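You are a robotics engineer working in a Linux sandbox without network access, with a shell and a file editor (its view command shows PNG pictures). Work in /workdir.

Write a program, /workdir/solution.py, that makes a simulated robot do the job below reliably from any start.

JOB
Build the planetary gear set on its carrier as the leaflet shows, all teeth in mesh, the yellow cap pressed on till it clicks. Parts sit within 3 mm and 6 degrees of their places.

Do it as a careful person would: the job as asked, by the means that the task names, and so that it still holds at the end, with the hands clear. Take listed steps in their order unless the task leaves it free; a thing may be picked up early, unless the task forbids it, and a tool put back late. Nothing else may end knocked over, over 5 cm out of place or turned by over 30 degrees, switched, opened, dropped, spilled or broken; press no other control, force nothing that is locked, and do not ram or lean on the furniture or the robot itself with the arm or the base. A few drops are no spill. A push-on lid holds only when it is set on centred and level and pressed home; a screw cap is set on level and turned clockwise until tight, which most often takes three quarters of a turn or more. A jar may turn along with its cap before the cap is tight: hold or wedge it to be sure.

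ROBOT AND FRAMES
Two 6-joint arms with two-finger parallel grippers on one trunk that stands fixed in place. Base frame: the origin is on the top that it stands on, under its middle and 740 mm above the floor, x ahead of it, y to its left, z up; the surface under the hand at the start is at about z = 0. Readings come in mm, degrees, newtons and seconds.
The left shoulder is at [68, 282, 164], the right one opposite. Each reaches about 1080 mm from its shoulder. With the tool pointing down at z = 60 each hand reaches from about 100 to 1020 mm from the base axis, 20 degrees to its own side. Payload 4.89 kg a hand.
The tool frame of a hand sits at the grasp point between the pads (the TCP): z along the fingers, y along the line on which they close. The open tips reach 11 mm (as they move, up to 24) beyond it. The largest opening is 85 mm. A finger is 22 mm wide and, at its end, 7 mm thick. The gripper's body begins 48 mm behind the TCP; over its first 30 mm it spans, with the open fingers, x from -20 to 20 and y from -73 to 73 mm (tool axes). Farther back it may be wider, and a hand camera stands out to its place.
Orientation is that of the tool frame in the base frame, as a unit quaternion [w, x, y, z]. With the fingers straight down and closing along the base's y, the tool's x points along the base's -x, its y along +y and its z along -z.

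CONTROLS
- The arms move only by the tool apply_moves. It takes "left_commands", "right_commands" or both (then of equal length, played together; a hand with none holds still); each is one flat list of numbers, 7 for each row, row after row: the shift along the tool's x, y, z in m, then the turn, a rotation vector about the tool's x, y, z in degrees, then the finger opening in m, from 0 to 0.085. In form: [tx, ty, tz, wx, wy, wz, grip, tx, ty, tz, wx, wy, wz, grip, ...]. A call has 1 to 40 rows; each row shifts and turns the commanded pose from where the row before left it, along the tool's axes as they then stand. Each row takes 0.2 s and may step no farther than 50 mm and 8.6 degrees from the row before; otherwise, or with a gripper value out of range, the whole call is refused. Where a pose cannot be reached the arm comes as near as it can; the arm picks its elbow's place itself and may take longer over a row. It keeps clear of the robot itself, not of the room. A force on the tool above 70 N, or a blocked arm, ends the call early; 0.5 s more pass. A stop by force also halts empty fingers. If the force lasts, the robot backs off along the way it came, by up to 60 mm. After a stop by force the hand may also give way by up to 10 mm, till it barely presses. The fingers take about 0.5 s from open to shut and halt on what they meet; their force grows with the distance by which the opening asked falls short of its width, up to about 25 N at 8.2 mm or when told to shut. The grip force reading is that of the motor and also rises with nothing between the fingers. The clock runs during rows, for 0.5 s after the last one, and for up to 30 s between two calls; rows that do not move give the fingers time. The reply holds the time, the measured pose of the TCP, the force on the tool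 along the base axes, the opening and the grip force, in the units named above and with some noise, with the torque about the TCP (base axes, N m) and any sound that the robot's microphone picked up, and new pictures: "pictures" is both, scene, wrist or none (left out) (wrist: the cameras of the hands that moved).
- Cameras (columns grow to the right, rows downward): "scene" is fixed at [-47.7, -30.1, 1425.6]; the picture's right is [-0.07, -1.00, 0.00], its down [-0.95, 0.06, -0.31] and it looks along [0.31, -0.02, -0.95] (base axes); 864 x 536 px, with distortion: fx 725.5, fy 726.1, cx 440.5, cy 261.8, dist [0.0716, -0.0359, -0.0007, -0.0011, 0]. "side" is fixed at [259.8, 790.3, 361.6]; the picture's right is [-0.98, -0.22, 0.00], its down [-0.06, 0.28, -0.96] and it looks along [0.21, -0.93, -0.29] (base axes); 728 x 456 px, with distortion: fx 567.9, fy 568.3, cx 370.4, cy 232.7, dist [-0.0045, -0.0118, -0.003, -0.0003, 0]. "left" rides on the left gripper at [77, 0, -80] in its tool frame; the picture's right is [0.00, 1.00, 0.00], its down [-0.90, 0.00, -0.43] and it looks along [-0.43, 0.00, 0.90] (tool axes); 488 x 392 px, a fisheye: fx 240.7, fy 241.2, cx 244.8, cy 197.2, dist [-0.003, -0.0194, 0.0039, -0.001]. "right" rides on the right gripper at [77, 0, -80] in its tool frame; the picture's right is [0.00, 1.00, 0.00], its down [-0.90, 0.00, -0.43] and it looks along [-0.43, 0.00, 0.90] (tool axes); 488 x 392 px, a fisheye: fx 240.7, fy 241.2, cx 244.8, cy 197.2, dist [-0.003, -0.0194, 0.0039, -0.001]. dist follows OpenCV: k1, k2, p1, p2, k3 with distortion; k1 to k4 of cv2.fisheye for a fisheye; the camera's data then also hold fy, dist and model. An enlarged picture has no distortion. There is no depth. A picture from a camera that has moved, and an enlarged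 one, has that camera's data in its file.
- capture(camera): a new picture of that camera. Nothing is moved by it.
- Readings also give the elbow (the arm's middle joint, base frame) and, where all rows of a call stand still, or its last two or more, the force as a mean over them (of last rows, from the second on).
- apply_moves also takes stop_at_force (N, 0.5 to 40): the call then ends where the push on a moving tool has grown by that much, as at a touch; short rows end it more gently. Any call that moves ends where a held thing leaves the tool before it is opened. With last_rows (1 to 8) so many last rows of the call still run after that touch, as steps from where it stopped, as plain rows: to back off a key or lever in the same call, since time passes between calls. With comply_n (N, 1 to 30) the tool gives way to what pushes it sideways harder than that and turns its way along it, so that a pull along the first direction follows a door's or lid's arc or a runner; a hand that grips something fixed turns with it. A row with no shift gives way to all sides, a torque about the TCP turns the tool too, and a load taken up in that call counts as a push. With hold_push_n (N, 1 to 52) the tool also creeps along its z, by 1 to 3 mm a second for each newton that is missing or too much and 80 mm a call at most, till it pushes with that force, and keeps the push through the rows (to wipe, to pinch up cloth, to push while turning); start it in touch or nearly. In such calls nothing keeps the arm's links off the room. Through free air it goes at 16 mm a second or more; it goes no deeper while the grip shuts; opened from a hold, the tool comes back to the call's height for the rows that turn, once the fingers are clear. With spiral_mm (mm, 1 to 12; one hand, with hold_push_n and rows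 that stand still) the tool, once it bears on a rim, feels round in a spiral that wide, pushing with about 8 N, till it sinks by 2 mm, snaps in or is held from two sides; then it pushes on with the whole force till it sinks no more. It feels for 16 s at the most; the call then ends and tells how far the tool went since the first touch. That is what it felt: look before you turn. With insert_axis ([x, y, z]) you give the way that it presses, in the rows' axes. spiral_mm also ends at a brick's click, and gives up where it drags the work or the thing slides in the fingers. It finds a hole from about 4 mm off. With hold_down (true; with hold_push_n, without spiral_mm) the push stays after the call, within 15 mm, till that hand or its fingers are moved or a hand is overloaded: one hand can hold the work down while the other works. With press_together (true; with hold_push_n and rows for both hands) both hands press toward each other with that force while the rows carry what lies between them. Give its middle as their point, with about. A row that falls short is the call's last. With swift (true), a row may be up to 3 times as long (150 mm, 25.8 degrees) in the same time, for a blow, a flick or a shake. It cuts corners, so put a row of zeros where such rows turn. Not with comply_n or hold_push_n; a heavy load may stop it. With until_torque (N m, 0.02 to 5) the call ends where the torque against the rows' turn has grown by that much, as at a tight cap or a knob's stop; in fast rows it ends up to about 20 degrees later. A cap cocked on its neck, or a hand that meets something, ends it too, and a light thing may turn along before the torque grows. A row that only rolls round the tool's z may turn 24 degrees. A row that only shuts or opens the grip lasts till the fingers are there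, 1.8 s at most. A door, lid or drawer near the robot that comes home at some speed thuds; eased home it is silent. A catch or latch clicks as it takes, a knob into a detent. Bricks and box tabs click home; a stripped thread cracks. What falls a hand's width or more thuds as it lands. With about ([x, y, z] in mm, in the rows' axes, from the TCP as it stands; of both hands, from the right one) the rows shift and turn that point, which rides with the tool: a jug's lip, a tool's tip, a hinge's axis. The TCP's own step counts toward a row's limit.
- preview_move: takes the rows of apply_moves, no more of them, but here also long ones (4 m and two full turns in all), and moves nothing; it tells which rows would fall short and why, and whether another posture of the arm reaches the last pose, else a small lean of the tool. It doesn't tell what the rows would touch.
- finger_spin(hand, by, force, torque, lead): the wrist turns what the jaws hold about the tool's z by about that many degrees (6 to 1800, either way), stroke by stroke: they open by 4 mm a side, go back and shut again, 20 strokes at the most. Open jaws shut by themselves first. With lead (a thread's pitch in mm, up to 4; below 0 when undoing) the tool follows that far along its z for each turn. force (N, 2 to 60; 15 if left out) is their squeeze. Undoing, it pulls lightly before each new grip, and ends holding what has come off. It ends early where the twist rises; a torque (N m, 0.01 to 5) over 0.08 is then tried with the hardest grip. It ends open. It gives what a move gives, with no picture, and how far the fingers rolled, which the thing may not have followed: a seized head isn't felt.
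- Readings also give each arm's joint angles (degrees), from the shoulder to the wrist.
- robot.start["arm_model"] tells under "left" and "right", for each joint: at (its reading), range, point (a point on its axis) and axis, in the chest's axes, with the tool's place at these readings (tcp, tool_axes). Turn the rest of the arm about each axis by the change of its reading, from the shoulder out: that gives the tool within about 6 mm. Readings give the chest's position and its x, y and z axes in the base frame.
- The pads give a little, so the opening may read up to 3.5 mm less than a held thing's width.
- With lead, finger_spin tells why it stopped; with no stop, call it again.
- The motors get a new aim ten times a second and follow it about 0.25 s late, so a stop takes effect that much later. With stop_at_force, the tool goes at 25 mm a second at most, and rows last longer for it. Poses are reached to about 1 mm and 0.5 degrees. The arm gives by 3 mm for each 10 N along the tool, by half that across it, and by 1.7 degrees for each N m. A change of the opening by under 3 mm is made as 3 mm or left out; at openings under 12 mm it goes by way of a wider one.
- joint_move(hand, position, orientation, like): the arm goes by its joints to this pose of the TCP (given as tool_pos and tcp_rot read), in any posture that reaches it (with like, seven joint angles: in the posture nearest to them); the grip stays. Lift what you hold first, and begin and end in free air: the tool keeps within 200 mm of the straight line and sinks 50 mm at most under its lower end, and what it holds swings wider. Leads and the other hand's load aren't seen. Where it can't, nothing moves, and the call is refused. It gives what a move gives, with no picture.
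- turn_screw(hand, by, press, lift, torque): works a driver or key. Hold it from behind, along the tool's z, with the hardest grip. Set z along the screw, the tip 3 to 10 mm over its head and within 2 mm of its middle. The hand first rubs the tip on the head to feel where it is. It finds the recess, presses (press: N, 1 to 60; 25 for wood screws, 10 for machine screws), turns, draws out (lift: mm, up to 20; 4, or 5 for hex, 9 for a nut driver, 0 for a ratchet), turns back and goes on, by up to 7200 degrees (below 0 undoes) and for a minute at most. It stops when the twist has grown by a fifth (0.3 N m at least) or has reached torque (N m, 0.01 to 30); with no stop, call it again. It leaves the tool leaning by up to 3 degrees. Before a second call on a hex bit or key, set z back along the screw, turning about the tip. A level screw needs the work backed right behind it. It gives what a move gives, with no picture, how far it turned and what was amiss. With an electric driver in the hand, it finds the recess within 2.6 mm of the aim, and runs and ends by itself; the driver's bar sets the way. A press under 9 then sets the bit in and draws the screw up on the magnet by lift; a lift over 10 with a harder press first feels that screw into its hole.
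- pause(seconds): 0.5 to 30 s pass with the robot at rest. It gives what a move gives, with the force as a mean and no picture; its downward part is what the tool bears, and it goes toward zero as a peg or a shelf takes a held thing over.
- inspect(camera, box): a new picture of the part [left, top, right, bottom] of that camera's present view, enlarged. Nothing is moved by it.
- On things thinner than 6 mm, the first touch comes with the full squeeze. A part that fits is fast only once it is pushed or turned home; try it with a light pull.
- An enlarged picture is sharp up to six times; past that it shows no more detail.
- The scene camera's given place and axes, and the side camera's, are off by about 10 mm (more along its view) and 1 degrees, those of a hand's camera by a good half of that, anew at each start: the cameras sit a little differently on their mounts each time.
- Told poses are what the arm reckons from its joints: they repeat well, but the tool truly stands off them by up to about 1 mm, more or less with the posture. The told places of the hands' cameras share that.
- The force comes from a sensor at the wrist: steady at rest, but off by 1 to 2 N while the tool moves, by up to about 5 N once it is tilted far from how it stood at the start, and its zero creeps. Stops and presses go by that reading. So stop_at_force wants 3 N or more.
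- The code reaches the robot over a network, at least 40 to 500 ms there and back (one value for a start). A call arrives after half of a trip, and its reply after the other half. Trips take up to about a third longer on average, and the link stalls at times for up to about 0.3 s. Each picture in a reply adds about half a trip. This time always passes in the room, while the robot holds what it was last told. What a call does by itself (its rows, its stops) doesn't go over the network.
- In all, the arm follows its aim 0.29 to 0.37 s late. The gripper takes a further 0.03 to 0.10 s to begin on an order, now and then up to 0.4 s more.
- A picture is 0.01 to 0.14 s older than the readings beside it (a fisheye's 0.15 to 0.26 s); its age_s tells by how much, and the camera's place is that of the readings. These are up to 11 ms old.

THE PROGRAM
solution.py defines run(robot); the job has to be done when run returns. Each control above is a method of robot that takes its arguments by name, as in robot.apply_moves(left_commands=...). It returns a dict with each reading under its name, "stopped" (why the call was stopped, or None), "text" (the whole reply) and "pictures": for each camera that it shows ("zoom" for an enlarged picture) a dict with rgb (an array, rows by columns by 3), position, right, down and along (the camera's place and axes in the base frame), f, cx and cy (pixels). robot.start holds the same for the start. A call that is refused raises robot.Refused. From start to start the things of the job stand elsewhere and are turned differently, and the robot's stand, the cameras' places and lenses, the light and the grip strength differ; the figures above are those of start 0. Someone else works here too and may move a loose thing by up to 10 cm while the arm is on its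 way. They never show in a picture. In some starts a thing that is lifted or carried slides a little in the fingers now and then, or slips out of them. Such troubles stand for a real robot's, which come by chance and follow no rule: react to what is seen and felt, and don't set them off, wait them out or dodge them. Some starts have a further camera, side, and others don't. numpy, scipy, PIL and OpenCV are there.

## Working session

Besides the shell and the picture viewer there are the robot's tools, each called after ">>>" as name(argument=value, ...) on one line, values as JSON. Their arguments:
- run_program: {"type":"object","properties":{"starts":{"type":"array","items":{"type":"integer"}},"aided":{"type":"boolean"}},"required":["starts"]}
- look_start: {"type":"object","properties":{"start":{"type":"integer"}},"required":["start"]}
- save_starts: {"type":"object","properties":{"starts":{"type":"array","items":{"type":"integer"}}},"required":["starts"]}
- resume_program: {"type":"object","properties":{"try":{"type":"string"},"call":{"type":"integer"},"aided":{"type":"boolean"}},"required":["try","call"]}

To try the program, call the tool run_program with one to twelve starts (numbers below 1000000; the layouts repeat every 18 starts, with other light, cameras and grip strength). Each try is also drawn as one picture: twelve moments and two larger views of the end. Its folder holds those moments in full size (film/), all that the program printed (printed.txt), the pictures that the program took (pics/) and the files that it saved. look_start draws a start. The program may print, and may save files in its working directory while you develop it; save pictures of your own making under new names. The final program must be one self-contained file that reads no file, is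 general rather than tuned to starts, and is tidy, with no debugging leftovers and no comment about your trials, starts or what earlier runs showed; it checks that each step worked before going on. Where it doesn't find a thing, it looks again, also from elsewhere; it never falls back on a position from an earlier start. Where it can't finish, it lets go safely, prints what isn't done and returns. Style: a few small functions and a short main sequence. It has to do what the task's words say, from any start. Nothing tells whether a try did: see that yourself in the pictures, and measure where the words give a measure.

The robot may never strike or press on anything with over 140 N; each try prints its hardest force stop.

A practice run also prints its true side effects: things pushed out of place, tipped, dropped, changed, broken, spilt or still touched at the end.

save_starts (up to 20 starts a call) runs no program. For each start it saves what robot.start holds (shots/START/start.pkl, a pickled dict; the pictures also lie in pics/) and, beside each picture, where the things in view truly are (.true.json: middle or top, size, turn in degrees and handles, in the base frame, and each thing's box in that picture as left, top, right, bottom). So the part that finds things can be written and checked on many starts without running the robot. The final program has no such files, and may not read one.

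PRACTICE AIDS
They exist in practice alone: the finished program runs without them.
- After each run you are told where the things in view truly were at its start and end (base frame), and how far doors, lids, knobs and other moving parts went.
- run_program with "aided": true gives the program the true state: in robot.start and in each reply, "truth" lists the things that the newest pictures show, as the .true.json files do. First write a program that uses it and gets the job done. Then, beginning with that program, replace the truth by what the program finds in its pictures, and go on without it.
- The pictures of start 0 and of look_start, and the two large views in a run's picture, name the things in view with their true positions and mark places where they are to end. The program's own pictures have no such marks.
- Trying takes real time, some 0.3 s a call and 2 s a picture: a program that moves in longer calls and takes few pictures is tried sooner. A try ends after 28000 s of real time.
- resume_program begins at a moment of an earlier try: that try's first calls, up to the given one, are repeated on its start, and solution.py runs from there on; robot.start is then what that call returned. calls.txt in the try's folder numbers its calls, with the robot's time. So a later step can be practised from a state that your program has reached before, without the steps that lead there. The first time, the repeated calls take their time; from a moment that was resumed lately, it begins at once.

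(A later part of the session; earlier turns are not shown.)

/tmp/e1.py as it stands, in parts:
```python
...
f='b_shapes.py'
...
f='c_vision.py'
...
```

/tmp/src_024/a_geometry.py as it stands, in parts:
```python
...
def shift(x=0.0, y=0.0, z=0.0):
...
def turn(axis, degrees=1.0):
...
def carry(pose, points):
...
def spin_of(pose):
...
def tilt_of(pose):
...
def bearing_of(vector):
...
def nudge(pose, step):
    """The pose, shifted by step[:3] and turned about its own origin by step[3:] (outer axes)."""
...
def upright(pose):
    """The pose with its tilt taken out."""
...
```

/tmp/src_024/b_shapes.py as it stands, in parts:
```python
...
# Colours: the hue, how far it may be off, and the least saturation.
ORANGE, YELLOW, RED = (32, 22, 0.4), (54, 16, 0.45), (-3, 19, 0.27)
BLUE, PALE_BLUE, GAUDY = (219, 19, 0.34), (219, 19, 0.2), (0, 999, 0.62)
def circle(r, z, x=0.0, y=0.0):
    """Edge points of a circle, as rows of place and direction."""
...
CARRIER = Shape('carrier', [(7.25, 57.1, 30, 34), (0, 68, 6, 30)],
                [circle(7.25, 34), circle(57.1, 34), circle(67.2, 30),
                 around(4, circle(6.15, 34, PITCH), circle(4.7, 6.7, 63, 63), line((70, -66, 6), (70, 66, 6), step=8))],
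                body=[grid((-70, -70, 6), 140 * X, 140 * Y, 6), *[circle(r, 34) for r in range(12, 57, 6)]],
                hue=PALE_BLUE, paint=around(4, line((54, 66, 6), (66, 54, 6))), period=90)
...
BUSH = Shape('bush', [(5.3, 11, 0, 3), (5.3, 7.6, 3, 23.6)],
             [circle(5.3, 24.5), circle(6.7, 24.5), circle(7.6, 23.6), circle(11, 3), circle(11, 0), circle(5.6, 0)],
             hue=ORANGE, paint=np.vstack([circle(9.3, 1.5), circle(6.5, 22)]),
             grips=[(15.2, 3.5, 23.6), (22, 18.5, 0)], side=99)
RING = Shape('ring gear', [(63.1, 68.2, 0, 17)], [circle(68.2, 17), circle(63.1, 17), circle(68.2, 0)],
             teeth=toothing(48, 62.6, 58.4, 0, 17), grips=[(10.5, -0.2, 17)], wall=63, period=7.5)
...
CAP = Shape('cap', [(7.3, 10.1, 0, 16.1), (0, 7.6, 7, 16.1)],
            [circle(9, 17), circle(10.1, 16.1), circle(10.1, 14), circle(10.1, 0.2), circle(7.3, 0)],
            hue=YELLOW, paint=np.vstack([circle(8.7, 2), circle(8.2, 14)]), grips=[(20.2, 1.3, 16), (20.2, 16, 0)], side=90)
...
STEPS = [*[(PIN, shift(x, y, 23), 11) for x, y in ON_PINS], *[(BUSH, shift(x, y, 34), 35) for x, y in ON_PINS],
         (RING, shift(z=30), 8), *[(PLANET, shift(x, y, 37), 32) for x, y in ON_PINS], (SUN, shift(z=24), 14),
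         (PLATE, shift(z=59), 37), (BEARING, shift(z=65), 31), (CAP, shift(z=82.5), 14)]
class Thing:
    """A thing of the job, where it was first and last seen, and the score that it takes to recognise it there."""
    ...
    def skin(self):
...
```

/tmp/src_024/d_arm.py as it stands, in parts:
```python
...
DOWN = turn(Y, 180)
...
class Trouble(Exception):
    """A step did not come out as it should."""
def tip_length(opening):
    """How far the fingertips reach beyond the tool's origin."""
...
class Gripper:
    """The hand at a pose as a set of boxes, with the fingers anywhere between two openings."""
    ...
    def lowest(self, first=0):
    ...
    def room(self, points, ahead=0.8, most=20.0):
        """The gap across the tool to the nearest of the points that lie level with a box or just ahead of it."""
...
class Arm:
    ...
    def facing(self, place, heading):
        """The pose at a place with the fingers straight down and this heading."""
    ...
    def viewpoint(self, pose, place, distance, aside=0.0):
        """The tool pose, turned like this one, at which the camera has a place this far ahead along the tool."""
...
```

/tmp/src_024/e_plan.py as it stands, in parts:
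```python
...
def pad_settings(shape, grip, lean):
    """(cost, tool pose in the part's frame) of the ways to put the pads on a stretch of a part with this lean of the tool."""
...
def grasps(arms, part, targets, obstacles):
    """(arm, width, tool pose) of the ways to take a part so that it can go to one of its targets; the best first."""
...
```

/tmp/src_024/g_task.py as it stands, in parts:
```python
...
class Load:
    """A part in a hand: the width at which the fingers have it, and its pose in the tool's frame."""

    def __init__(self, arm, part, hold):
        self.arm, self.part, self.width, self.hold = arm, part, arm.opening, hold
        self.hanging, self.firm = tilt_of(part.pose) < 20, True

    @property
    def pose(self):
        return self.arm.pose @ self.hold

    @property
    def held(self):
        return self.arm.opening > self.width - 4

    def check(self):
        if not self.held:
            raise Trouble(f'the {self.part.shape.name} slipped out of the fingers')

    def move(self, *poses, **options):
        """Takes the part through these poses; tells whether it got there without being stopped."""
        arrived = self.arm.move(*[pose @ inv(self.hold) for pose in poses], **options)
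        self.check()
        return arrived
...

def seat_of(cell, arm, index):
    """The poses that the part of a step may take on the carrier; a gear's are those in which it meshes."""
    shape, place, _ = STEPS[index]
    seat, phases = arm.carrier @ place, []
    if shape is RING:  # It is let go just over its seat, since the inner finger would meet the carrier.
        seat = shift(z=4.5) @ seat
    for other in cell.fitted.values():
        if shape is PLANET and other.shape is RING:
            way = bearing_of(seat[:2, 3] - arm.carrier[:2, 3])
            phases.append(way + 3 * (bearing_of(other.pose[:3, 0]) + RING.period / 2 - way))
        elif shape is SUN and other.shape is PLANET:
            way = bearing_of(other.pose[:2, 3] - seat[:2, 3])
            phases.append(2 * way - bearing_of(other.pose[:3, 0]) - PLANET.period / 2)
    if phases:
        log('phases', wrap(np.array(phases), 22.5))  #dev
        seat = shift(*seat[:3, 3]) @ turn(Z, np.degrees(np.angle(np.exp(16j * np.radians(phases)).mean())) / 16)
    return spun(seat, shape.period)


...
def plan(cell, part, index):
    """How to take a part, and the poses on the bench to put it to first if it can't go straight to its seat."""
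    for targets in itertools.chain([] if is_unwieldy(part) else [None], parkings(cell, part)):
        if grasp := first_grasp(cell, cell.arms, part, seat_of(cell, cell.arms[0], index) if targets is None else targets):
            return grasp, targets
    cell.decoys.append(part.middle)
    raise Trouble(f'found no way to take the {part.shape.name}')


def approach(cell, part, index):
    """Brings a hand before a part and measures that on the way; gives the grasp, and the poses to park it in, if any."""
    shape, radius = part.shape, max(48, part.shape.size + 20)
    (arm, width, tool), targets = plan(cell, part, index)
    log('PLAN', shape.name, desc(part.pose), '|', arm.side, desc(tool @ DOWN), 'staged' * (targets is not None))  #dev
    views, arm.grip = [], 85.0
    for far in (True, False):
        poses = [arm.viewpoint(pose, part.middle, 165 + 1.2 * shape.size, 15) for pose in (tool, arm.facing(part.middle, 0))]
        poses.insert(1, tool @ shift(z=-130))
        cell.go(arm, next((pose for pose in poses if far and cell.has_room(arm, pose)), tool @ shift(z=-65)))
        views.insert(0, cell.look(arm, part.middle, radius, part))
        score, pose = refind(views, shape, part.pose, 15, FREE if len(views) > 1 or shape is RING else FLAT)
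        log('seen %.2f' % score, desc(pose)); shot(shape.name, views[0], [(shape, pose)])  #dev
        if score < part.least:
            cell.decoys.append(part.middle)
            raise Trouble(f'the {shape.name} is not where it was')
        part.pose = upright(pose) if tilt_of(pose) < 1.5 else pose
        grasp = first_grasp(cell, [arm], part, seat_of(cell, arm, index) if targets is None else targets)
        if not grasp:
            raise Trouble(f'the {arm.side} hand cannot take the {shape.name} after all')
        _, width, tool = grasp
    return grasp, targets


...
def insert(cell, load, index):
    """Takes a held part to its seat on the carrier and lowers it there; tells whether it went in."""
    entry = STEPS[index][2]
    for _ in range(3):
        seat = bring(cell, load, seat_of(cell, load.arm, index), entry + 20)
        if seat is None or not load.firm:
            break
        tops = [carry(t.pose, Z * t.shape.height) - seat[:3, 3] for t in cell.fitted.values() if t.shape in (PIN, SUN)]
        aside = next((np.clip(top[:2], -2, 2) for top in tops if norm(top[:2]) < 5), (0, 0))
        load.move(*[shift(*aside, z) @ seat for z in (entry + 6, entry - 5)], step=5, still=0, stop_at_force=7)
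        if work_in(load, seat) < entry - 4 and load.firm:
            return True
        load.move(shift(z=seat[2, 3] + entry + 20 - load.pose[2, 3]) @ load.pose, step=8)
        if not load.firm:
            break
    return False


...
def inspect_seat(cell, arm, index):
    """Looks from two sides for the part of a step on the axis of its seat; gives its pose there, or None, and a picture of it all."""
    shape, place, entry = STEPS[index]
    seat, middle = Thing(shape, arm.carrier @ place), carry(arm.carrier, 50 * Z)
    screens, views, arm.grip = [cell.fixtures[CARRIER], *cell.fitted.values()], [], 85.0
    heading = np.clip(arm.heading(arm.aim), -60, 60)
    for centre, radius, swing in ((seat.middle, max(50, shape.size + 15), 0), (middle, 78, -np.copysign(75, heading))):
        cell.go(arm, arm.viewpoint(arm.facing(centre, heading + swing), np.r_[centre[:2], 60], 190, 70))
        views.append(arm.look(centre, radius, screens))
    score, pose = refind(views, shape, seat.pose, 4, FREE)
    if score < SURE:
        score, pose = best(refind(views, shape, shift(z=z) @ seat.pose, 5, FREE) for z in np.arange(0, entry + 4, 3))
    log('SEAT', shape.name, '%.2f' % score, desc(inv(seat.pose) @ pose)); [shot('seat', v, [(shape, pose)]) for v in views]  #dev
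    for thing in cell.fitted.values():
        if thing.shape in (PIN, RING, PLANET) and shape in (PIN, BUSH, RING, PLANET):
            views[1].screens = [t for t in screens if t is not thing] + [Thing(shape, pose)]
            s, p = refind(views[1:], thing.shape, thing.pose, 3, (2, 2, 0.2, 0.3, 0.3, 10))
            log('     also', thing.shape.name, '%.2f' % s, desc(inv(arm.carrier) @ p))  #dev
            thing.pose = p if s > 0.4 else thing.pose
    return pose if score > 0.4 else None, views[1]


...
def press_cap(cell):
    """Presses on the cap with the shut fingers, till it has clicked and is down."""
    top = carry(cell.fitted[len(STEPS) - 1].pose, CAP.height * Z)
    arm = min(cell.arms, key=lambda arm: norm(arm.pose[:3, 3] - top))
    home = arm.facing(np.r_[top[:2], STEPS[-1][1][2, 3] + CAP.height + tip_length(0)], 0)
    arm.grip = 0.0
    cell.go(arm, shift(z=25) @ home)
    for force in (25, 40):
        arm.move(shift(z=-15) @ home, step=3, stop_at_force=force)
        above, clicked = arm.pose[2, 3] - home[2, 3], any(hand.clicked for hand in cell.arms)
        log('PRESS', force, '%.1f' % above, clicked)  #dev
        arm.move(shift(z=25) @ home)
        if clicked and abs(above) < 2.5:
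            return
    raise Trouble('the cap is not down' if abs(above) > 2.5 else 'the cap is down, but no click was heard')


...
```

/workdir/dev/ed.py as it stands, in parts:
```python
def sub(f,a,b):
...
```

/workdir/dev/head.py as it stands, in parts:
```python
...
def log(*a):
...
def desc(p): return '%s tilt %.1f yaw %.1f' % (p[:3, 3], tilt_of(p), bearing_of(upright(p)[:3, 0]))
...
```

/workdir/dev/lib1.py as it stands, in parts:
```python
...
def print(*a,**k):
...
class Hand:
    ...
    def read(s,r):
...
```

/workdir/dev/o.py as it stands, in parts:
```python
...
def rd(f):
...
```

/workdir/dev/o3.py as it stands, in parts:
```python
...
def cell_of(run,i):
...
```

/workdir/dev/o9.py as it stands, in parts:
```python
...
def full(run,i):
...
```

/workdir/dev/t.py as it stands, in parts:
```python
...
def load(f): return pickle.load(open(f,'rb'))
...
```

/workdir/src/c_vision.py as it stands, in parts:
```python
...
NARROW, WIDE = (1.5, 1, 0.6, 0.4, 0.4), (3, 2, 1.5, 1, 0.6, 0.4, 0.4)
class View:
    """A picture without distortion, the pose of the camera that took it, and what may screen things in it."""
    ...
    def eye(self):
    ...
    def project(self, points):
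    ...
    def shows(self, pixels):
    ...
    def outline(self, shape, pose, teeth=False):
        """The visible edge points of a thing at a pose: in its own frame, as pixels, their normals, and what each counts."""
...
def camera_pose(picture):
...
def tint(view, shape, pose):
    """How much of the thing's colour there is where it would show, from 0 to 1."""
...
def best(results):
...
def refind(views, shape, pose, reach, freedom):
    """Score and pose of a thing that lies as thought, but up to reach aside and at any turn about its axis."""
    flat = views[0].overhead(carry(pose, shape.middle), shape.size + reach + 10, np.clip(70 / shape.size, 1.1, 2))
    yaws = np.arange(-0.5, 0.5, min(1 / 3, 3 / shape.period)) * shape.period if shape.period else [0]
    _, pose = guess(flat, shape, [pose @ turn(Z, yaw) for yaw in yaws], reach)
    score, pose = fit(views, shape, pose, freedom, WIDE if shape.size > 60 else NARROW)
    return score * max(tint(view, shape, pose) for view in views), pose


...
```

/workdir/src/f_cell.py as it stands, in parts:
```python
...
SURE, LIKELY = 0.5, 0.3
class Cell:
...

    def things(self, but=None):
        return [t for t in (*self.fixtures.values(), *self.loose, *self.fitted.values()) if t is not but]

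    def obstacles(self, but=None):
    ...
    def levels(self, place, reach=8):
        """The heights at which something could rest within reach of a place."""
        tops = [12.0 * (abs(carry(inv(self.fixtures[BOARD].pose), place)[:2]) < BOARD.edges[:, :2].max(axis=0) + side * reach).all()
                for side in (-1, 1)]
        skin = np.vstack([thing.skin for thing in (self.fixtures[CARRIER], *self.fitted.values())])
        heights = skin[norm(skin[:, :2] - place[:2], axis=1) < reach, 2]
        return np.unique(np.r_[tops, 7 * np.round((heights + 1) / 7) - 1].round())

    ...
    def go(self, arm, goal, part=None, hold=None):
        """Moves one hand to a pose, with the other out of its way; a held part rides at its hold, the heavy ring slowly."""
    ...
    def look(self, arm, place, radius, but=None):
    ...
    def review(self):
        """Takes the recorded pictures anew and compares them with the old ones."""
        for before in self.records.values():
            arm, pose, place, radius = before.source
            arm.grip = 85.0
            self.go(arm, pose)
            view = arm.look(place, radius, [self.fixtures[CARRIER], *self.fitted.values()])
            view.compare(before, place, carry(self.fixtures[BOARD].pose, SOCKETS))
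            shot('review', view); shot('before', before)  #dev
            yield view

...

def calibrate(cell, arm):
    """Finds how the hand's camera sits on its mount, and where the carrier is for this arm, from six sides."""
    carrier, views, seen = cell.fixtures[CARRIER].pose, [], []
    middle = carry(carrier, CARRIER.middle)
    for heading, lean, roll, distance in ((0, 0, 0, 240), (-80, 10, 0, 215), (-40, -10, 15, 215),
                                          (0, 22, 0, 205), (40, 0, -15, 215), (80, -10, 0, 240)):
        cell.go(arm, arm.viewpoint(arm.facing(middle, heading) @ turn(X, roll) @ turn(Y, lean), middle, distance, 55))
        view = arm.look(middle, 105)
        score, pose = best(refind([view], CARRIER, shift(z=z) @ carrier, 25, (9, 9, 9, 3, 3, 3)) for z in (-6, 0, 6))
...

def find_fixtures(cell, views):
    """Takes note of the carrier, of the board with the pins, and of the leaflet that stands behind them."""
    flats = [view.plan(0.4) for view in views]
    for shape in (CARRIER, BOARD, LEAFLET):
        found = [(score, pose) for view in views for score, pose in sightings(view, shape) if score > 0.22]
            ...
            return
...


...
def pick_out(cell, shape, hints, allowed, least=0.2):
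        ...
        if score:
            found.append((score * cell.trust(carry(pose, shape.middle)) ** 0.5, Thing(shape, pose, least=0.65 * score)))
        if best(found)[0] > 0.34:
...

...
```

```bash
cd /workdir && for s in 53 60 58; do grep -n 'PLAN ring' -A7 runs/025_start$s/log.txt | grep -v shot | cut -c1-250 | head -7; done
cat > dev/r3.py <<'EOF'
exec(open('/workdir/dev/o9.py').read().rsplit("if __name__",1)[0])
for run in ('runs/025_start53','runs/025_start60'):
  c=full(run,8); part=[t for t in c.loose if t.shape is RING][0]
  v,items=rd(sorted(glob.glob(run+'/p*_ring_gear.pkl'))[0]); part.pose=items[0][1]
  for arm in c.arms:
    print(arm.side,desc(arm.carrier))
    T=seat_of(c,arm,8); obs=c.obstacles(part)
    print([ (a.side,desc(t@DOWN)) for a,w,t,p in itertools.islice(grasps(c.arms,part,T,obs),2)])
    for cost,tool in pad_settings(RING,RING.grips[0],0):
        t=T[6]@tool; h=Gripper(t,10.5,18.5); print('  room',h.room(obs,most=10), h.lowest(), [(k.shape.name,round(h.room(k.skin,most=10),1),k.pose[2,3].round(1)) for k in c.things(part) if h.room(k.skin,most=10)<10])
EOF
python3 dev/r3.py
```

```text
342:PLAN ring gear [ 324.21 -481.69    0.  ] tilt 0.0 yaw 2.5 | right [ 321.47 -418.75   25.5 ] tilt 0.0 yaw 2.5 
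343-   r t565 [ 386.3 -479.7  176.5] miss [ 0.3   0.29  0.73 -0.11 -0.    0.25] F [-0.1  0.1  0.3] M [-0.02, 0.01, 0.02] open 85.2 0.1  
344-seen 0.61 [ 326.24 -480.74    5.34] tilt 0.4 yaw 6.3
346-TROUBLE the right hand cannot take the ring gear after all [ 326.24 -480.74   13.84]
347-   r t568 [ 459.5 -419.6  340.2] miss [-0.4   0.4   0.2   0.11  0.    0.  ] F [-0.1 -0.7 -0.1] M [0.09, -0.01, 0.0] open 85.2 0.1  
348-   l t574 [ 393.7 -100.6  170.8] miss [ 0.5  -1.    0.6  -0.01  0.11  0.13] F [-0.9 -0.1  1.1] M [0.0, -0.15, 0.01] open 85.2 0.1  
--
316:PLAN ring gear [ 386.44 -386.07    0.  ] tilt 0.0 yaw 0.0 | right [ 370.14 -325.22   25.5 ] tilt 0.0 yaw 15.0 
317-   r t593 [ 446.3 -368.7  175.9] miss [ 0.48  0.59  0.33 -0.08 -0.24  0.06] F [-0.6 -0.2  0.5] M [0.03, -0.07, 0.01] open 85.1 0.0  
318-seen 0.75 [ 387.01 -385.1     2.36] tilt 1.8 yaw -3.9
320-TROUBLE the right hand cannot take the ring gear after all [ 386.96 -385.36   10.85]
321-   r t597 [ 460.8 -420.3  340.1] miss [ 1.   -0.2   0.1  -0.11  0.34 -0.11] F [-0.6 -0.1 -0.5] M [0.03, -0.07, -0.01] open 85.1 0.0  
322-   l t601 [391.2   2.3 168.9] miss [ 0.8   0.3  -0.4  -0.02  0.11  0.11] F [0.1 0.3 0.6] M [-0.06, 0.01, 0.02] open 85.1 0.1  
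--
398:PLAN ring gear [ 229.55 -368.1     0.  ] tilt 0.0 yaw 2.5 | left [ 282.69 -334.25   25.5 ] tilt 0.0 yaw -57.5 
399-   l t791 [ 283.  -334.4  155. ] miss [ 0.31 -0.15 -0.5  -0.01 -0.26  0.27] F [ 1.6 -0.5  0.6] M [0.07, 0.22, -0.01] open 85.2 0.1  
400-seen 0.71 [ 232.1  -369.32   -4.14] tilt 1.0 yaw -0.8
402-   l t794 [ 287.3 -338.5   86. ] miss [ 0.22  0.07 -0.36  0.02  0.26 -0.14] F [ 1.  -0.1  1.1] M [0.03, 0.15, -0.01] open 85.2 0.0  
403-seen 0.63 [ 231.57 -369.51   -5.12] tilt 0.9 yaw -0.6
405-   l t797 [ 286.1 -338.5   48.2] miss [-0.34  0.07  0.32 -0.02 -0.26 -0.09] F [ 1.  -0.8  0.9] M [0.12, 0.15, 0.01] open 18.3 0.1  
--
left [386.37 -99.76   1.3 ] tilt 0.0 yaw -0.1
[('right', '[ 319.37 -418.31   31.29] tilt 0.4 yaw 6.3'), ('right', '[ 335.81 -418.65   31.26] tilt 0.4 yaw -8.7')]
  room 10.0 37.296549353017866 []
right [385.28 -99.22   0.06] tilt 0.0 yaw 0.1
[]
  room 0.0 36.05763267508718 [('carrier', np.float64(0.0), np.float64(1.3))]
left [384.6   -1.13   1.88] tilt 0.0 yaw -1.7
[('right', '[ 374.72 -324.08   29.66] tilt 1.8 yaw 11.1'), ('right', '[ 359.14 -329.32   29.41] tilt 1.8 yaw 26.1')]
  room 10.0 37.88137337638065 []
right [384.63  -0.61   0.09] tilt 0.0 yaw -0.1
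[]
  room 0.0 36.09431358592687 [('carrier', np.float64(0.0), np.float64(1.9)), ('pin', np.float64(5.6), np.float64(26.7))]
```

```bash
cd /workdir && for r in runs/024_* runs/025_*; do echo "${r#runs/} $(grep '^cal \|^mount' $r/log.txt | awk '/^cal rms/{printf "rms %s med %s ",$3,$5; next} /^cal/{printf "%s ",substr($2,2); next} {sub(/tilt 0.0 /,""); sub(/mount/,""); printf "%s\n            ",$0}' | sed 's/  */ /g')"; done | grep -v '^ *$' | cut -c1-150; sed -n 405,412p runs/025_start58/log.txt | cut -c1-200
```

```text
024_start39 .75 .77 .75 .77 .77 .77 rms 0.20 med 0.12 [2.46 6.03 4.05] [ 0.12 -0.1 0.29] [386.4 100.68 1.01] yaw -0.3
 .74 .76 .72 .77 .74 .73 rms 0.27 med 0.19 [-1.96 -3.05 1.69] [ 0.44 -0.04 0.43] [385.84 99.85 0.19] yaw 0.0
024_start40 .76 .78 .79 .79 .79 .78 rms 0.37 med 0.25 [ 2.57 0.87 -5.14] [ 0.66 0.2 -0.01] [385.87 1.52 -0.52] yaw 0.1
 .73 .76 .73 .76 .71 .72 rms 0.24 med 0.17 [-1.13 -0.88 4.79] [-0.21 0.29 0.09] [385.42 0.76 -0.08] yaw 0.1
024_start46 .72 .77 .75 .78 .75 .76 rms 0.25 med 0.20 [-1.07 -0.21 0.99] [0.3 0.4 0.04] [335.02 99.38 0.25] yaw -0.2
 .74 .77 .76 .78 .74 .75 rms 0.36 med 0.18 [ 1.24 -1.85 0.18] [-0.13 0. -0.15] [334.96 99.38 -0.01] yaw 0.1
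024_start47 .74 .76 .78 .78 .75 .74 rms 0.22 med 0.16 [ 3.76 -1.47 2.53] [0.12 0.02 0.07] [335.62 0.72 0.08] yaw -0.1
 .74 .78 .74 .77 .75 .76 rms 0.27 med 0.17 [-2.43 -2.89 -1.83] [-0.35 -0.24 -0.4 ] [335.28 0.59 -0.29] yaw 0.1
024_start48 .73 .77 .65 .78 .44 .74 rms 1.03 med 0.17 [-9.71 -4.4 11.61] [-0.46 -0.07 0.77] [285.55 0.96 0.68] yaw -0.2
 .74 .77 .77 .79 .79 .81 rms 0.33 med 0.18 [ 6.96 1.96 -3.92] [-0.02 0. -0.07] [286.03 0.4 -0.86] yaw 0.4
025_start50 .73 .77 .75 .78 .74 .76 rms 0.18 med 0.13 [-2.99 -0.24 -0.27] [-0.48 -0.49 0.87] [334.4 50.45 -0.38] yaw -0.0
 .74 .77 .74 .78 .75 .75 rms 0.17 med 0.11 [ 2.39 3.18 -0.61] [ 0.28 -0.01 -0. ] [335.3 50.72 0.09] yaw 0.0
025_start51 .73 .76 .76 .77 .74 .69 rms 0.23 med 0.13 [ 6.55 -5.13 -5.1 ] [-0.77 -0.15 -0.38] [384.81 -0.84 0.73] yaw 0.0
 .72 .76 .73 .77 .72 .73 rms 0.30 med 0.20 [-1.61 -3.07 7.3 ] [-0.44 -0.42 -0.15] [384.58 -0.83 0.41] yaw 0.0
025_start53 .72 .76 .75 .76 .72 .70 rms 0.15 med 0.12 [-2.97 0.38 2.66] [ 0.24 -0.13 0.32] [385.28 -99.22 0.06] yaw 0.1
 .71 .75 .70 .76 .71 .74 rms 0.27 med 0.18 [-1.48 -1.16 6.14] [ 0.39 -0.29 0.43] [386.37 -99.76 1.3 ] yaw -0.1
025_start54 .74 .77 .77 .78 .74 .74 rms 0.15 med 0.09 [-2.44 -2.15 4.5 ] [-0.39 0.05 0.24] [384.17 -98.55 0.43] yaw 0.2
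 .72 .77 .71 .77 .73 .75 rms 0.28 med 0.21 [ 2.05 2.25 -1.5 ] [-0.32 0.2 0.64] [385.15 -98.57 -0.69] yaw 0.0
025_start55 .72 .77 .77 .77 .73 .74 rms 0.34 med 0.14 [ -1.16 -5.63 -10.5 ] [-0.13 0.69 0. ] [384.9 49.36 0.25] yaw -0.2
 .71 .77 .67 .77 .72 .72 rms 0.38 med 0.19 [ 2.37 -7.12 10.03] [-0.5 0.37 -0.07] [384.53 49.44 -0.03] yaw 0.2
025_start56 .75 .77 .77 .77 .76 .76 rms 0.24 med 0.15 [ 3.05 -9.17 7.42] [ 0.37 -0.39 -0.01] [384.64 0.87 -0.03] yaw 0.0
 .72 .75 .73 .75 .71 .72 rms 0.27 med 0.15 [-5.57 -0.91 -2.02] [-0.71 0.33 -0.42] [385.22 0.64 0.17] yaw 0.5
025_start58 .75 .76 .76 .77 .76 .76 rms 0.25 med 0.21 [-3.07 4.73 0.61] [-0.85 0.02 -0.1 ] [384.37 1.15 0.22] yaw -0.2
 .67 .63 .56 .46 .77 .74 rms 0.89 med 0.54 [ -1.59 -3.77 -12.33] [-0.32 -0.25 0.37] [385.28 1.44 -0.04] yaw -0.1
025_start59 .74 .76 .73 .78 .71 .70 rms 0.18 med 0.11 [ 1.32 -2.37 -2.6 ] [ 0.06 -0.11 0.01] [385.76 -0.15 0.03] yaw 0.1
 .72 .75 .72 .76 .63 .69 rms 0.27 med 0.15 [ 2.07 -2.71 4.05] [0.7 0.15 0.12] [386.37 -0.57 0.32] yaw 0.2
025_start60 .74 .78 .80 .79 .76 .74 rms 0.16 med 0.11 [ 1.3 -3.35 -10.52] [-0.2 -0.28 -0.3 ] [384.63 -0.61 0.09] yaw -0.1
 .67 .32 .73 .22 .22 .72 rms 1.97 med 0.54 [-4.31 5.5 15.08] [ 0.6 -0.92 1.16] [384.6 -1.13 1.88] yaw -1.7
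025_start61 .73 .76 .77 .78 .76 .76 rms 0.19 med 0.16 [-1.31 -2.26 -7.85] [-0.44 0.27 -0.16] [335.53 -49.36 0.27] yaw 0.1
 .75 .76 .74 .76 .76 .76 rms 0.31 med 0.20 [-4.52 1.25 3.58] [-0.13 0.12 -0.31] [335.18 -49.77 -0.11] yaw 0.3
   l t797 [ 286.1 -338.5   48.2] miss [-0.34  0.07  0.32 -0.02 -0.26 -0.09] F [ 1.  -0.8  0.9] M [0.12, 0.15, 0.01] open 18.3 0.1  
   l t799 [ 286.4 -339.1   24.2] miss [-0.04 -0.53  3.82  0.14 -0.21 -0.09] F [0.5 0.2 1.7] M [-0.04, 0.07, 0.0] open 18.3 0.1 stopped in row 7 (left hand): the force on the tool changed by as much as
   l t801 [ 286.2 -338.6   89.3] miss [ 0.04  0.66  0.1  -0.16 -0.04 -0.  ] F [ 1.7 -0.5  0.1] M [0.09, 0.24, -0.01] open 18.3 0.0  
TROUBLE the fingers did not get hold of the ring gear [ 231.57 -369.51    3.38]
   l t806 [390.2   3.5 172. ] miss [-1.1   0.7  -0.2  -0.23 -0.03 -0.24] F [1.2 0.  0.2] M [-0.02, 0.14, -0.03] open 84.9 0.0  
   shot p086_review [('sun gear', [552.0, 297.0, 18.0], 109)]
   shot p087_before [('sun gear', [552.0, 297.0, 18.0], 109)]
   l t812 [481.2 439.8 342.5] miss [-1.6   0.1   0.5   0.34  0.24  0.46] F [1.4 0.  0.8] M [0.0, 0.19, -0.01] open 84.9 0.0  
```

```bash
cd /workdir && for s in 50 51 56 61; do grep -B3 'is not where' runs/025_start$s/log.txt | grep 'seen\|shot' | cut -c1-100 | paste - - | sed "s/^/$s /;s/  */ /g"; done; ls runs/025_start60/pics | head -30 | tr '\n' ' '; cat runs/025_start60/pics/$(ls runs/025_start60/pics | grep json | sed -n 12p)
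```

```text
50 seen 0.60 [180.45 189.63 0.44] tilt 0.7 yaw 0.0	 shot p094_cap 
51 seen 0.31 [492.8 369.69 0.08] tilt 0.3 yaw 0.0	 shot p044_bush [('flanged bush', [489.0, 371.0, 9.0], 99)]
51 seen 0.56 [533.43 68.87 0.24] tilt 1.5 yaw -0.0	 shot p135_bearing 
51 seen 0.58 [532.98 68.32 0.47] tilt 1.7 yaw 0.1	 shot p157_bearing 
56 seen 0.47 [469.33 234.25 1.33] tilt 0.9 yaw -0.0	 shot p037_bush [('flanged bush', [333.0, 408.0, 9.0], 99)]
61 seen 0.57 [ 113.04 -298.96 -0.19] tilt 0.2 yaw 13.0	 shot p091_planet_gear 
61 seen 0.47 [ 306.97 -182.18 21.82] tilt 89.7 yaw 0.8	 shot p115_planet_gear [('planet gear', [307.0, -194.0, 22.0], 90)]
000_left.json 000_left.png 000_right.json 000_right.png 000_scene.json 000_scene.png 000_side.json 000_side.png 005_zoom.json 005_zoom.png 009_zoom.json 009_zoom.png 012_zoom.json 012_zoom.png 016_zoom.json 016_zoom.png 022_zoom.json 022_zoom.png 025_zoom.json 025_zoom.png 029_zoom.json 029_zoom.png 033_zoom.json 033_zoom.png 036_zoom.json 036_zoom.png 039_zoom.json 039_zoom.png 042_zoom.json 042_zoom.png {"position": [225.6, -365.3, 422.0], "right": [-0.3185, 0.9479, 0.0007], "down": [0.9326, 0.3132, 0.179], "along": [0.1695, 0.0576, -0.9838], "f": 403.0, "cx": 243.2, "cy": 416.0, "age_s": 0.23}
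```

```bash
cd /workdir && python3 mont.py v/b.png 4 330 runs/025_start50/p09[34]_cap.jpg runs/025_start51/p13[45]_bearing.jpg runs/025_start56/p037_bush.jpg runs/025_start61/p091_planet_gear.jpg runs/025_start61/p11[45]_planet_gear.jpg; ls runs/025_start50/p09[2-5]*.jpg runs/025_start51/p13[3-6]*.jpg runs/025_start61/p09[0-1]*.jpg  runs/025_start61/p11[3-5]*.jpg | tr '\n' ' '; grep -h '^seen' runs/02[45]_*/log.txt | awk '{print substr($2,1,3)}' | sort | uniq -c | tr '\n' ' '
```

```text
runs/025_start50/p092_seat.jpg runs/025_start50/p093_cap.jpg runs/025_start50/p094_cap.jpg runs/025_start50/p095_review.jpg runs/025_start51/p133_seat.jpg runs/025_start51/p134_bearing.jpg runs/025_start51/p135_bearing.jpg runs/025_start51/p136_review.jpg runs/025_start61/p090_seat.jpg runs/025_start61/p091_planet_gear.jpg runs/025_start61/p113_planet_gear.jpg runs/025_start61/p114_held.jpg runs/025_start61/p115_planet_gear.jpg       1 0.0       2 0.3       4 0.4      11 0.5      18 0.6     105 0.7     175 0.8     208 0.9 
```

View /workdir/v/b.png

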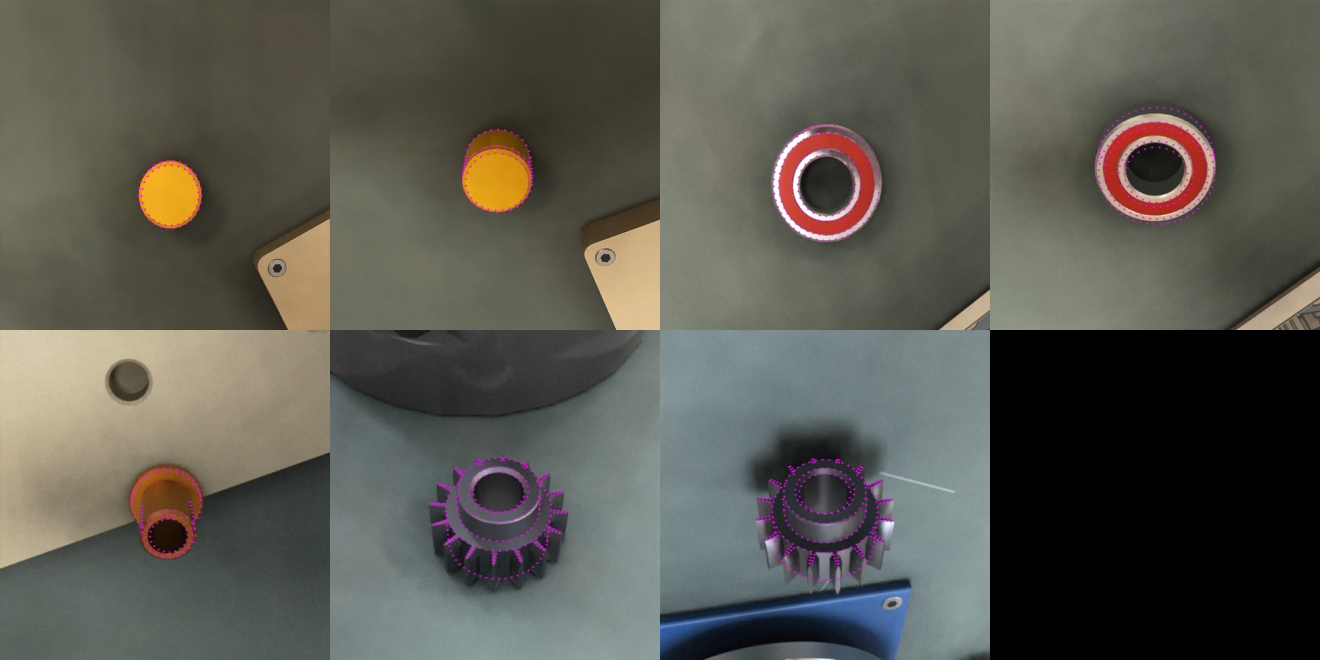

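```bash
cd /workdir && cat > dev/r6.py <<'EOF'
exec(open('/workdir/dev/o3.py').read().split("if __name__")[0])
def hue(rgb,v,sh,pose,top):
    px=v.project(carry(pose,top)).astype(np.float32); c=np.median(cv2.remap(rgb,px[None],None,cv2.INTER_LINEAR)[0],axis=0)
    return cv2.cvtColor(c[None,None].astype(np.float32),cv2.COLOR_RGB2HSV)[0,0,:2]
out=[]
for run in sorted(glob.glob('runs/02[0-5]_*')+glob.glob('runs/01[456]_*')):
    fs=sorted(glob.glob(run+'/p*_sweep.pkl'))
    if len(fs)!=8: continue
    V=[rd(f) for f in fs]
    for half in (V[:4],V[4:]):
        med=np.median(np.vstack([v.rgb[::4,::4].reshape(-1,3) for v,_ in half]),axis=0); g=np.array([.94,1.05,1.0])*med.mean()/med
        H={}
        for v,items in half:
            for sh,pose in items:
                if sh in (CAP,BUSH) and v.shows(v.project(pose[:3,3])) and tilt_of(pose)<5:
                    top=(circle(5,17) if sh is CAP else circle(9.3,3))[:,:3]
                    a,b=hue(v.rgb.astype(np.float32),v,sh,pose,top),hue((v.rgb*g).astype(np.float32),v,sh,pose,top)
                    if a[1]>0.45: out.append((sh is CAP,a[0],b[0],*(med/med.mean())))
O=np.array(out)
for k in (1,0):
    for j in (1,2): print('cap' if k else 'bush','raw' if j==1 else 'wb',np.percentile(O[O[:,0]==k,j],[0,2,10,50,90,98,100]).round())
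print(O[:,3:].min(0),np.median(O[:,3:],axis=0),O[:,3:].max(0))
EOF
python3 dev/r6.py
```

```text
cap raw [32. 46. 49. 52. 60. 60. 60.]
cap wb [33. 48. 50. 56. 63. 68. 71.]
bush raw [20. 27. 29. 34. 42. 48. 56.]
bush wb [21. 28. 31. 35. 45. 51. 59.]
[0.85 1.02 0.89] [0.97 1.05 0.99] [1.07 1.07 1.1 ]
```

```bash
cd /workdir && python3 - <<'EOF'
import sys; sys.path.insert(0,'/workdir/dev')
from ed import *
sub('b_shapes.py',"(54, 16, 0.45)","(53, 17, 0.45)")
sub('c_vision.py',"""WIDE if shape.size > 60 else NARROW)
    return score * max(tint(view, shape, pose) for view in views), pose""","""WIDE if shape.size > 60 else NARROW)
    return score * max(tint(view, shape, pose) for view in views) ** 0.5, pose""")
sub('f_cell.py',"least=0.65 * score","least=0.55 * score")
s=open('src/f_cell.py').read()
a=s.index('def calibrate('); b=s.index('def find_fixtures(')
s=s[:a]+'''def adjust(views, mount, carrier, heights):
    """Improves on a camera's mount and on the carrier's pose, from pictures of that; gives both, and how many pictures agree."""
    def mounted(view, mount):
        return View(view.rgb, view.pose @ mount, view.f, view.centre)

    def unpack(values):
        return shift(*values[:3]) @ turn(values[3:6]) @ mount, nudge(carrier, np.r_[values[6:9], 0, 0, values[9]])

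    def errors(values):
        trial, pose = unpack(values)
        misses = [mounted(view, trial).project(carry(pose, points)) - pixels for view, points, pixels in marks]
        return np.r_[np.vstack(misses).ravel(), 3 * pose[2, 3]]

    fits = [best(refind([seen], CARRIER, shift(z=z) @ carrier, 25, (9, 9, 9, 3, 3, 3)) for z in heights)
            for seen in [mounted(view, mount) for view in views]]
    least = min(0.9 * best(fits)[0], sorted(score for score, _ in fits)[-4])
    marks = [(view, *mounted(view, mount).outline(CARRIER, pose)[:2]) for view, (score, pose) in zip(views, fits) if score >= least]
    solution = least_squares(errors, least_squares(errors, np.zeros(10), loss='soft_l1').x, loss='cauchy')
    log('cal', np.array([s for s, _ in fits]), 'rms %.2f median %.2f' % (solution.fun.std(), np.median(abs(solution.fun))), unpack(solution.x)[0][:3, 3], spin_of(unpack(solution.x)[0]), desc(unpack(solution.x)[1]))  #dev
    return *unpack(solution.x), sum(score > LIKELY for score, _ in fits)


def calibrate(cell, arm):
    """Finds how the hand's camera sits on its mount, and where the carrier is for this arm, from six sides."""
    carrier, views = cell.fixtures[CARRIER], []
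    for heading, lean, roll, distance in ((0, 0, 0, 240), (-80, 10, 0, 215), (-40, -10, 15, 215),
                                          (0, 22, 0, 205), (40, 0, -15, 215), (80, -10, 0, 240)):
        pose = arm.facing(carrier.middle, heading) @ turn(X, roll) @ turn(Y, lean)
        cell.go(arm, arm.viewpoint(pose, carrier.middle, distance, 55))
        views.append(arm.look(carrier.middle, 105))
    for heights in (range(-21, 22, 6), (-4, 0, 4), (0,)):
        arm.mount, carrier.pose, agreeing = adjust(views, arm.mount, carrier.pose, heights)
    if agreeing < 4:
        raise Trouble(f'the {arm.side} camera does not show the carrier well')
    arm.carrier, cell.records[CARRIER] = carrier.pose, arm.look(carrier.middle, 78)


'''+s[b:]
open('src/f_cell.py','w').write(s)
EOF
cat > dev/r7.py <<'EOF'
exec(open('/workdir/dev/o3.py').read().split("if __name__")[0])
import json
def zoom(f):
    d=json.load(open(f)); return View(cv2.imread(f[:-4]+'png')[:,:,::-1].copy(),camera_pose(d),d['f'],(d['cx'],d['cy']))
for run in sys.argv[1:]:
    fs=sorted(glob.glob(run+'/pics/*zoom.json')); c=cell_of(run,0); print(run)
    for V in (fs[8:14],fs[15:21]):
        views=[zoom(f) for f in V]; mount=np.eye(4); car=nudge(c.fixtures[CARRIER].pose,np.r_[5,-6,0,0,0,2]); t=time.time()
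        for heights in (range(-21, 22, 6), (-4, 0, 4), (0,)):
            mount,car,n=adjust(views,mount,car,heights)
        print('   %.0fs'%(time.time()-t))
EOF
python3 dev/r7.py runs/025_start{58,60,53} runs/024_start48 | sed 's/  */ /g;s/tilt 0.0//;s/0\./\./g'
```

```text
runs/025_start58
cal [.75 .77 .78 .77 .76 .76] rms .27 median .21 [-3.21 4.44 .61] [-.93 .07 -.12] [384.36 1.16 .25]  yaw -.2
cal [.75 .76 .77 .77 .76 .76] rms .27 median .24 [-3.14 4.68 .67] [-.86 .05 -.15] [384.38 1.14 .22]  yaw -.1
cal [.74 .76 .77 .77 .76 .76] rms .25 median .21 [-3.08 4.71 .6 ] [-.86 .03 -.11] [384.37 1.15 .22]  yaw -.2
 16s
cal [.74 .77 .75 .77 .77 .76] rms .30 median .10 [ -.5 .39 -15.79] [ .59 -.6 .29] [385.02 1.13 .02]  yaw .0
cal [.74 .77 .75 .77 .75 .76] rms .11 median .08 [ -.54 .46 -15.83] [ .61 -.6 .35] [385.02 1.13 .03]  yaw -.1
cal [.74 .77 .75 .77 .75 .76] rms .12 median .08 [ -.53 .48 -15.87] [ .61 -.6 .34] [385.02 1.14 .06]  yaw -.1
 16s
runs/025_start60
cal [.74 .78 .8 .79 .76 .76] rms .32 median .15 [ 1.34 -3.41 -1.5 ] [-.22 -.31 -.31] [384.71 -.64 .11]  yaw -.1
cal [.74 .78 .8 .79 .76 .76] rms .36 median .17 [ 1.34 -3.55 -1.43] [-.25 -.31 -.33] [384.72 -.65 .1 ]  yaw -.1
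cal [.74 .78 .79 .79 .76 .74] rms .18 median .11 [ 1.15 -3.24 -1.39] [-.16 -.24 -.32] [384.61 -.61 -.01]  yaw -.1
 18s
cal [.72 .77 .73 .76 .73 .72] rms .32 median .22 [-6.65 2.44 16.75] [ .07 .17 -.44] [384.45 -.92 .28]  yaw .3
cal [.72 .77 .73 .76 .73 .72] rms .32 median .23 [-6.73 2.36 16.73] [ .05 .2 -.48] [384.45 -.92 .29]  yaw .3
cal [.72 .77 .73 .76 .73 .72] rms .32 median .24 [-6.72 2.39 16.73] [ .06 .2 -.48] [384.45 -.92 .29]  yaw .3
 20s
runs/025_start53
cal [.72 .76 .75 .76 .72 .71] rms .19 median .14 [-2.88 .06 2.77] [ .15 -.13 .17] [385.36 -99.23 .01]  yaw .4
cal [.72 .76 .75 .76 .73 .7 ] rms .29 median .15 [-2.98 .22 2.91] [ .2 -.13 .26] [385.38 -99.26 -.04]  yaw .2
cal [.72 .76 .75 .76 .72 .7 ] rms .15 median .12 [-2.98 .38 2.65] [ .24 -.13 .32] [385.28 -99.21 .06]  yaw .1
 20s
cal [.71 .76 .64 .76 .71 .74] rms .28 median .20 [-1.22 -1.26 5.99] [ .36 -.41 .68] [386.36 -99.76 1.48]  yaw -.4
cal [.71 .76 .7 .76 .72 .74] rms .28 median .17 [-1.42 -1.16 6.27] [ .4 -.3 .4] [386.36 -99.77 1.24]  yaw -.1
cal [.71 .75 .7 .76 .71 .74] rms .27 median .18 [-1.49 -1.16 6.15] [ .39 -.29 .43] [386.37 -99.76 1.29]  yaw -.1
 20s
runs/024_start48
cal [.73 .77 .7 .78 .75 .74] rms .24 median .08 [-9.78 -4.71 11.62] [-.56 . .5 ] [285.58 1.04 .79]  yaw .1
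cal [.74 .77 .7 .78 .75 .74] rms .23 median .08 [-9.78 -4.79 11.62] [-.58 -. .52] [285.57 1.03 .78]  yaw .1
cal [.73 .77 .67 .78 .75 .74] rms .19 median .09 [-9.76 -4.66 11.39] [-.57 -.02 .49] [285.67 1.06 1.02]  yaw .1
 20s
cal [.74 .77 .76 .79 .79 .81] rms .28 median .17 [ 7.27 1.77 -4.54] [-.12 -.16 .25] [285.95 .27 -.39]  yaw .0
cal [.74 .77 .76 .79 .79 .81] rms .23 median .15 [ 7.25 1.73 -4.6 ] [-.14 -.16 .3 ] [285.96 .27 -.36]  yaw -.0
cal [.74 .77 .76 .79 .79 .81] rms .22 median .15 [ 7.25 1.74 -4.62] [-.13 -.16 .3 ] [285.96 .27 -.36]  yaw -.0
 20s
```

```bash
cd /workdir && python3 - <<'EOF'
import sys; sys.path.insert(0,'/workdir/dev')
from ed import *
sub('f_cell.py',"for heights in (range(-21, 22, 6), (-4, 0, 4), (0,)):","for heights in (range(-27, 28, 6), (-4, 0, 4)):")
sub('g_task.py',"def seat_of(cell, arm, index):","def seat_of(cell, index):")
sub('g_task.py',"""    seat, phases = arm.carrier @ place, []
""","""    seat, phases = cell.carrier.pose @ place, []
""")
sub('g_task.py',"way = bearing_of(seat[:2, 3] - arm.carrier[:2, 3])","way = bearing_of(seat[:2, 3] - cell.carrier.pose[:2, 3])")
sub('g_task.py',"seat_of(cell, cell.arms[0], index) if","seat_of(cell, index) if")
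sub('g_task.py',"seat_of(cell, arm, index) if","seat_of(cell, index) if")
sub('g_task.py',"seat_of(cell, load.arm, index)","seat_of(cell, index)")
sub('g_task.py',"""    views, arm.grip = [], 85.0
    for far""","""    views, arm.grip, cell.carrier.pose = [], 85.0, arm.carrier
    for far""")
sub('g_task.py',"""        part.pose = upright(pose) if tilt_of(pose) < 1.5 else pose
""","""        part.pose = upright(pose) if tilt_of(pose) < 1.5 else pose
        part.pose = shift(z=max(0, -0.5 - part.skin[:, 2].min())) @ part.pose
""")
sub('g_task.py',"""    seat, middle = Thing(shape, arm.carrier @ place), carry(arm.carrier, 50 * Z)
""","""    seat, middle = Thing(shape, cell.carrier.pose @ place), carry(cell.carrier.pose, 50 * Z)
""")
sub('g_task.py',"""    home = arm.facing(np.r_[top[:2], STEPS[-1][1][2, 3] + CAP.height + tip_length(0)], 0)
""","""    home = arm.facing(np.r_[top[:2], (arm.carrier @ STEPS[-1][1])[2, 3] + CAP.height + tip_length(0)], 0)
""")
for f in ('f_cell.py','g_task.py'):
    s=open('src/'+f).read().replace('cell.fixtures[CARRIER]','cell.carrier')
    s=s.replace('(self.fixtures[CARRIER], *self.fitted.values())','self.built').replace('[self.fixtures[CARRIER], *self.fitted.values()]','self.built').replace('[cell.carrier, *cell.fitted.values()]','cell.built')
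    open('src/'+f,'w').write(s)
sub('f_cell.py',"""    def things(self, but=None):""","""    @property
    def carrier(self):
        return self.fixtures[CARRIER]

    @property
    def built(self):
        return [self.carrier, *self.fitted.values()]

    def things(self, but=None):""")
EOF
grep -n 'fixtures\[CARRIER\]\|arm.carrier' src/*.py | cut -c1-140; ./mk.sh
```

```text
src/f_cell.py:18:        return self.fixtures[CARRIER]
src/f_cell.py:175:    arm.carrier, cell.records[CARRIER] = carrier.pose, arm.look(carrier.middle, 78)
src/g_task.py:150:    views, arm.grip, cell.carrier.pose = [], 85.0, arm.carrier
src/g_task.py:277:            log('     also', thing.shape.name, '%.2f' % s, desc(inv(arm.carrier) @ p))  #dev
src/g_task.py:350:    home = arm.facing(np.r_[top[:2], (arm.carrier @ STEPS[-1][1])[2, 3] + CAP.height + tip_length(0)], 0)
```

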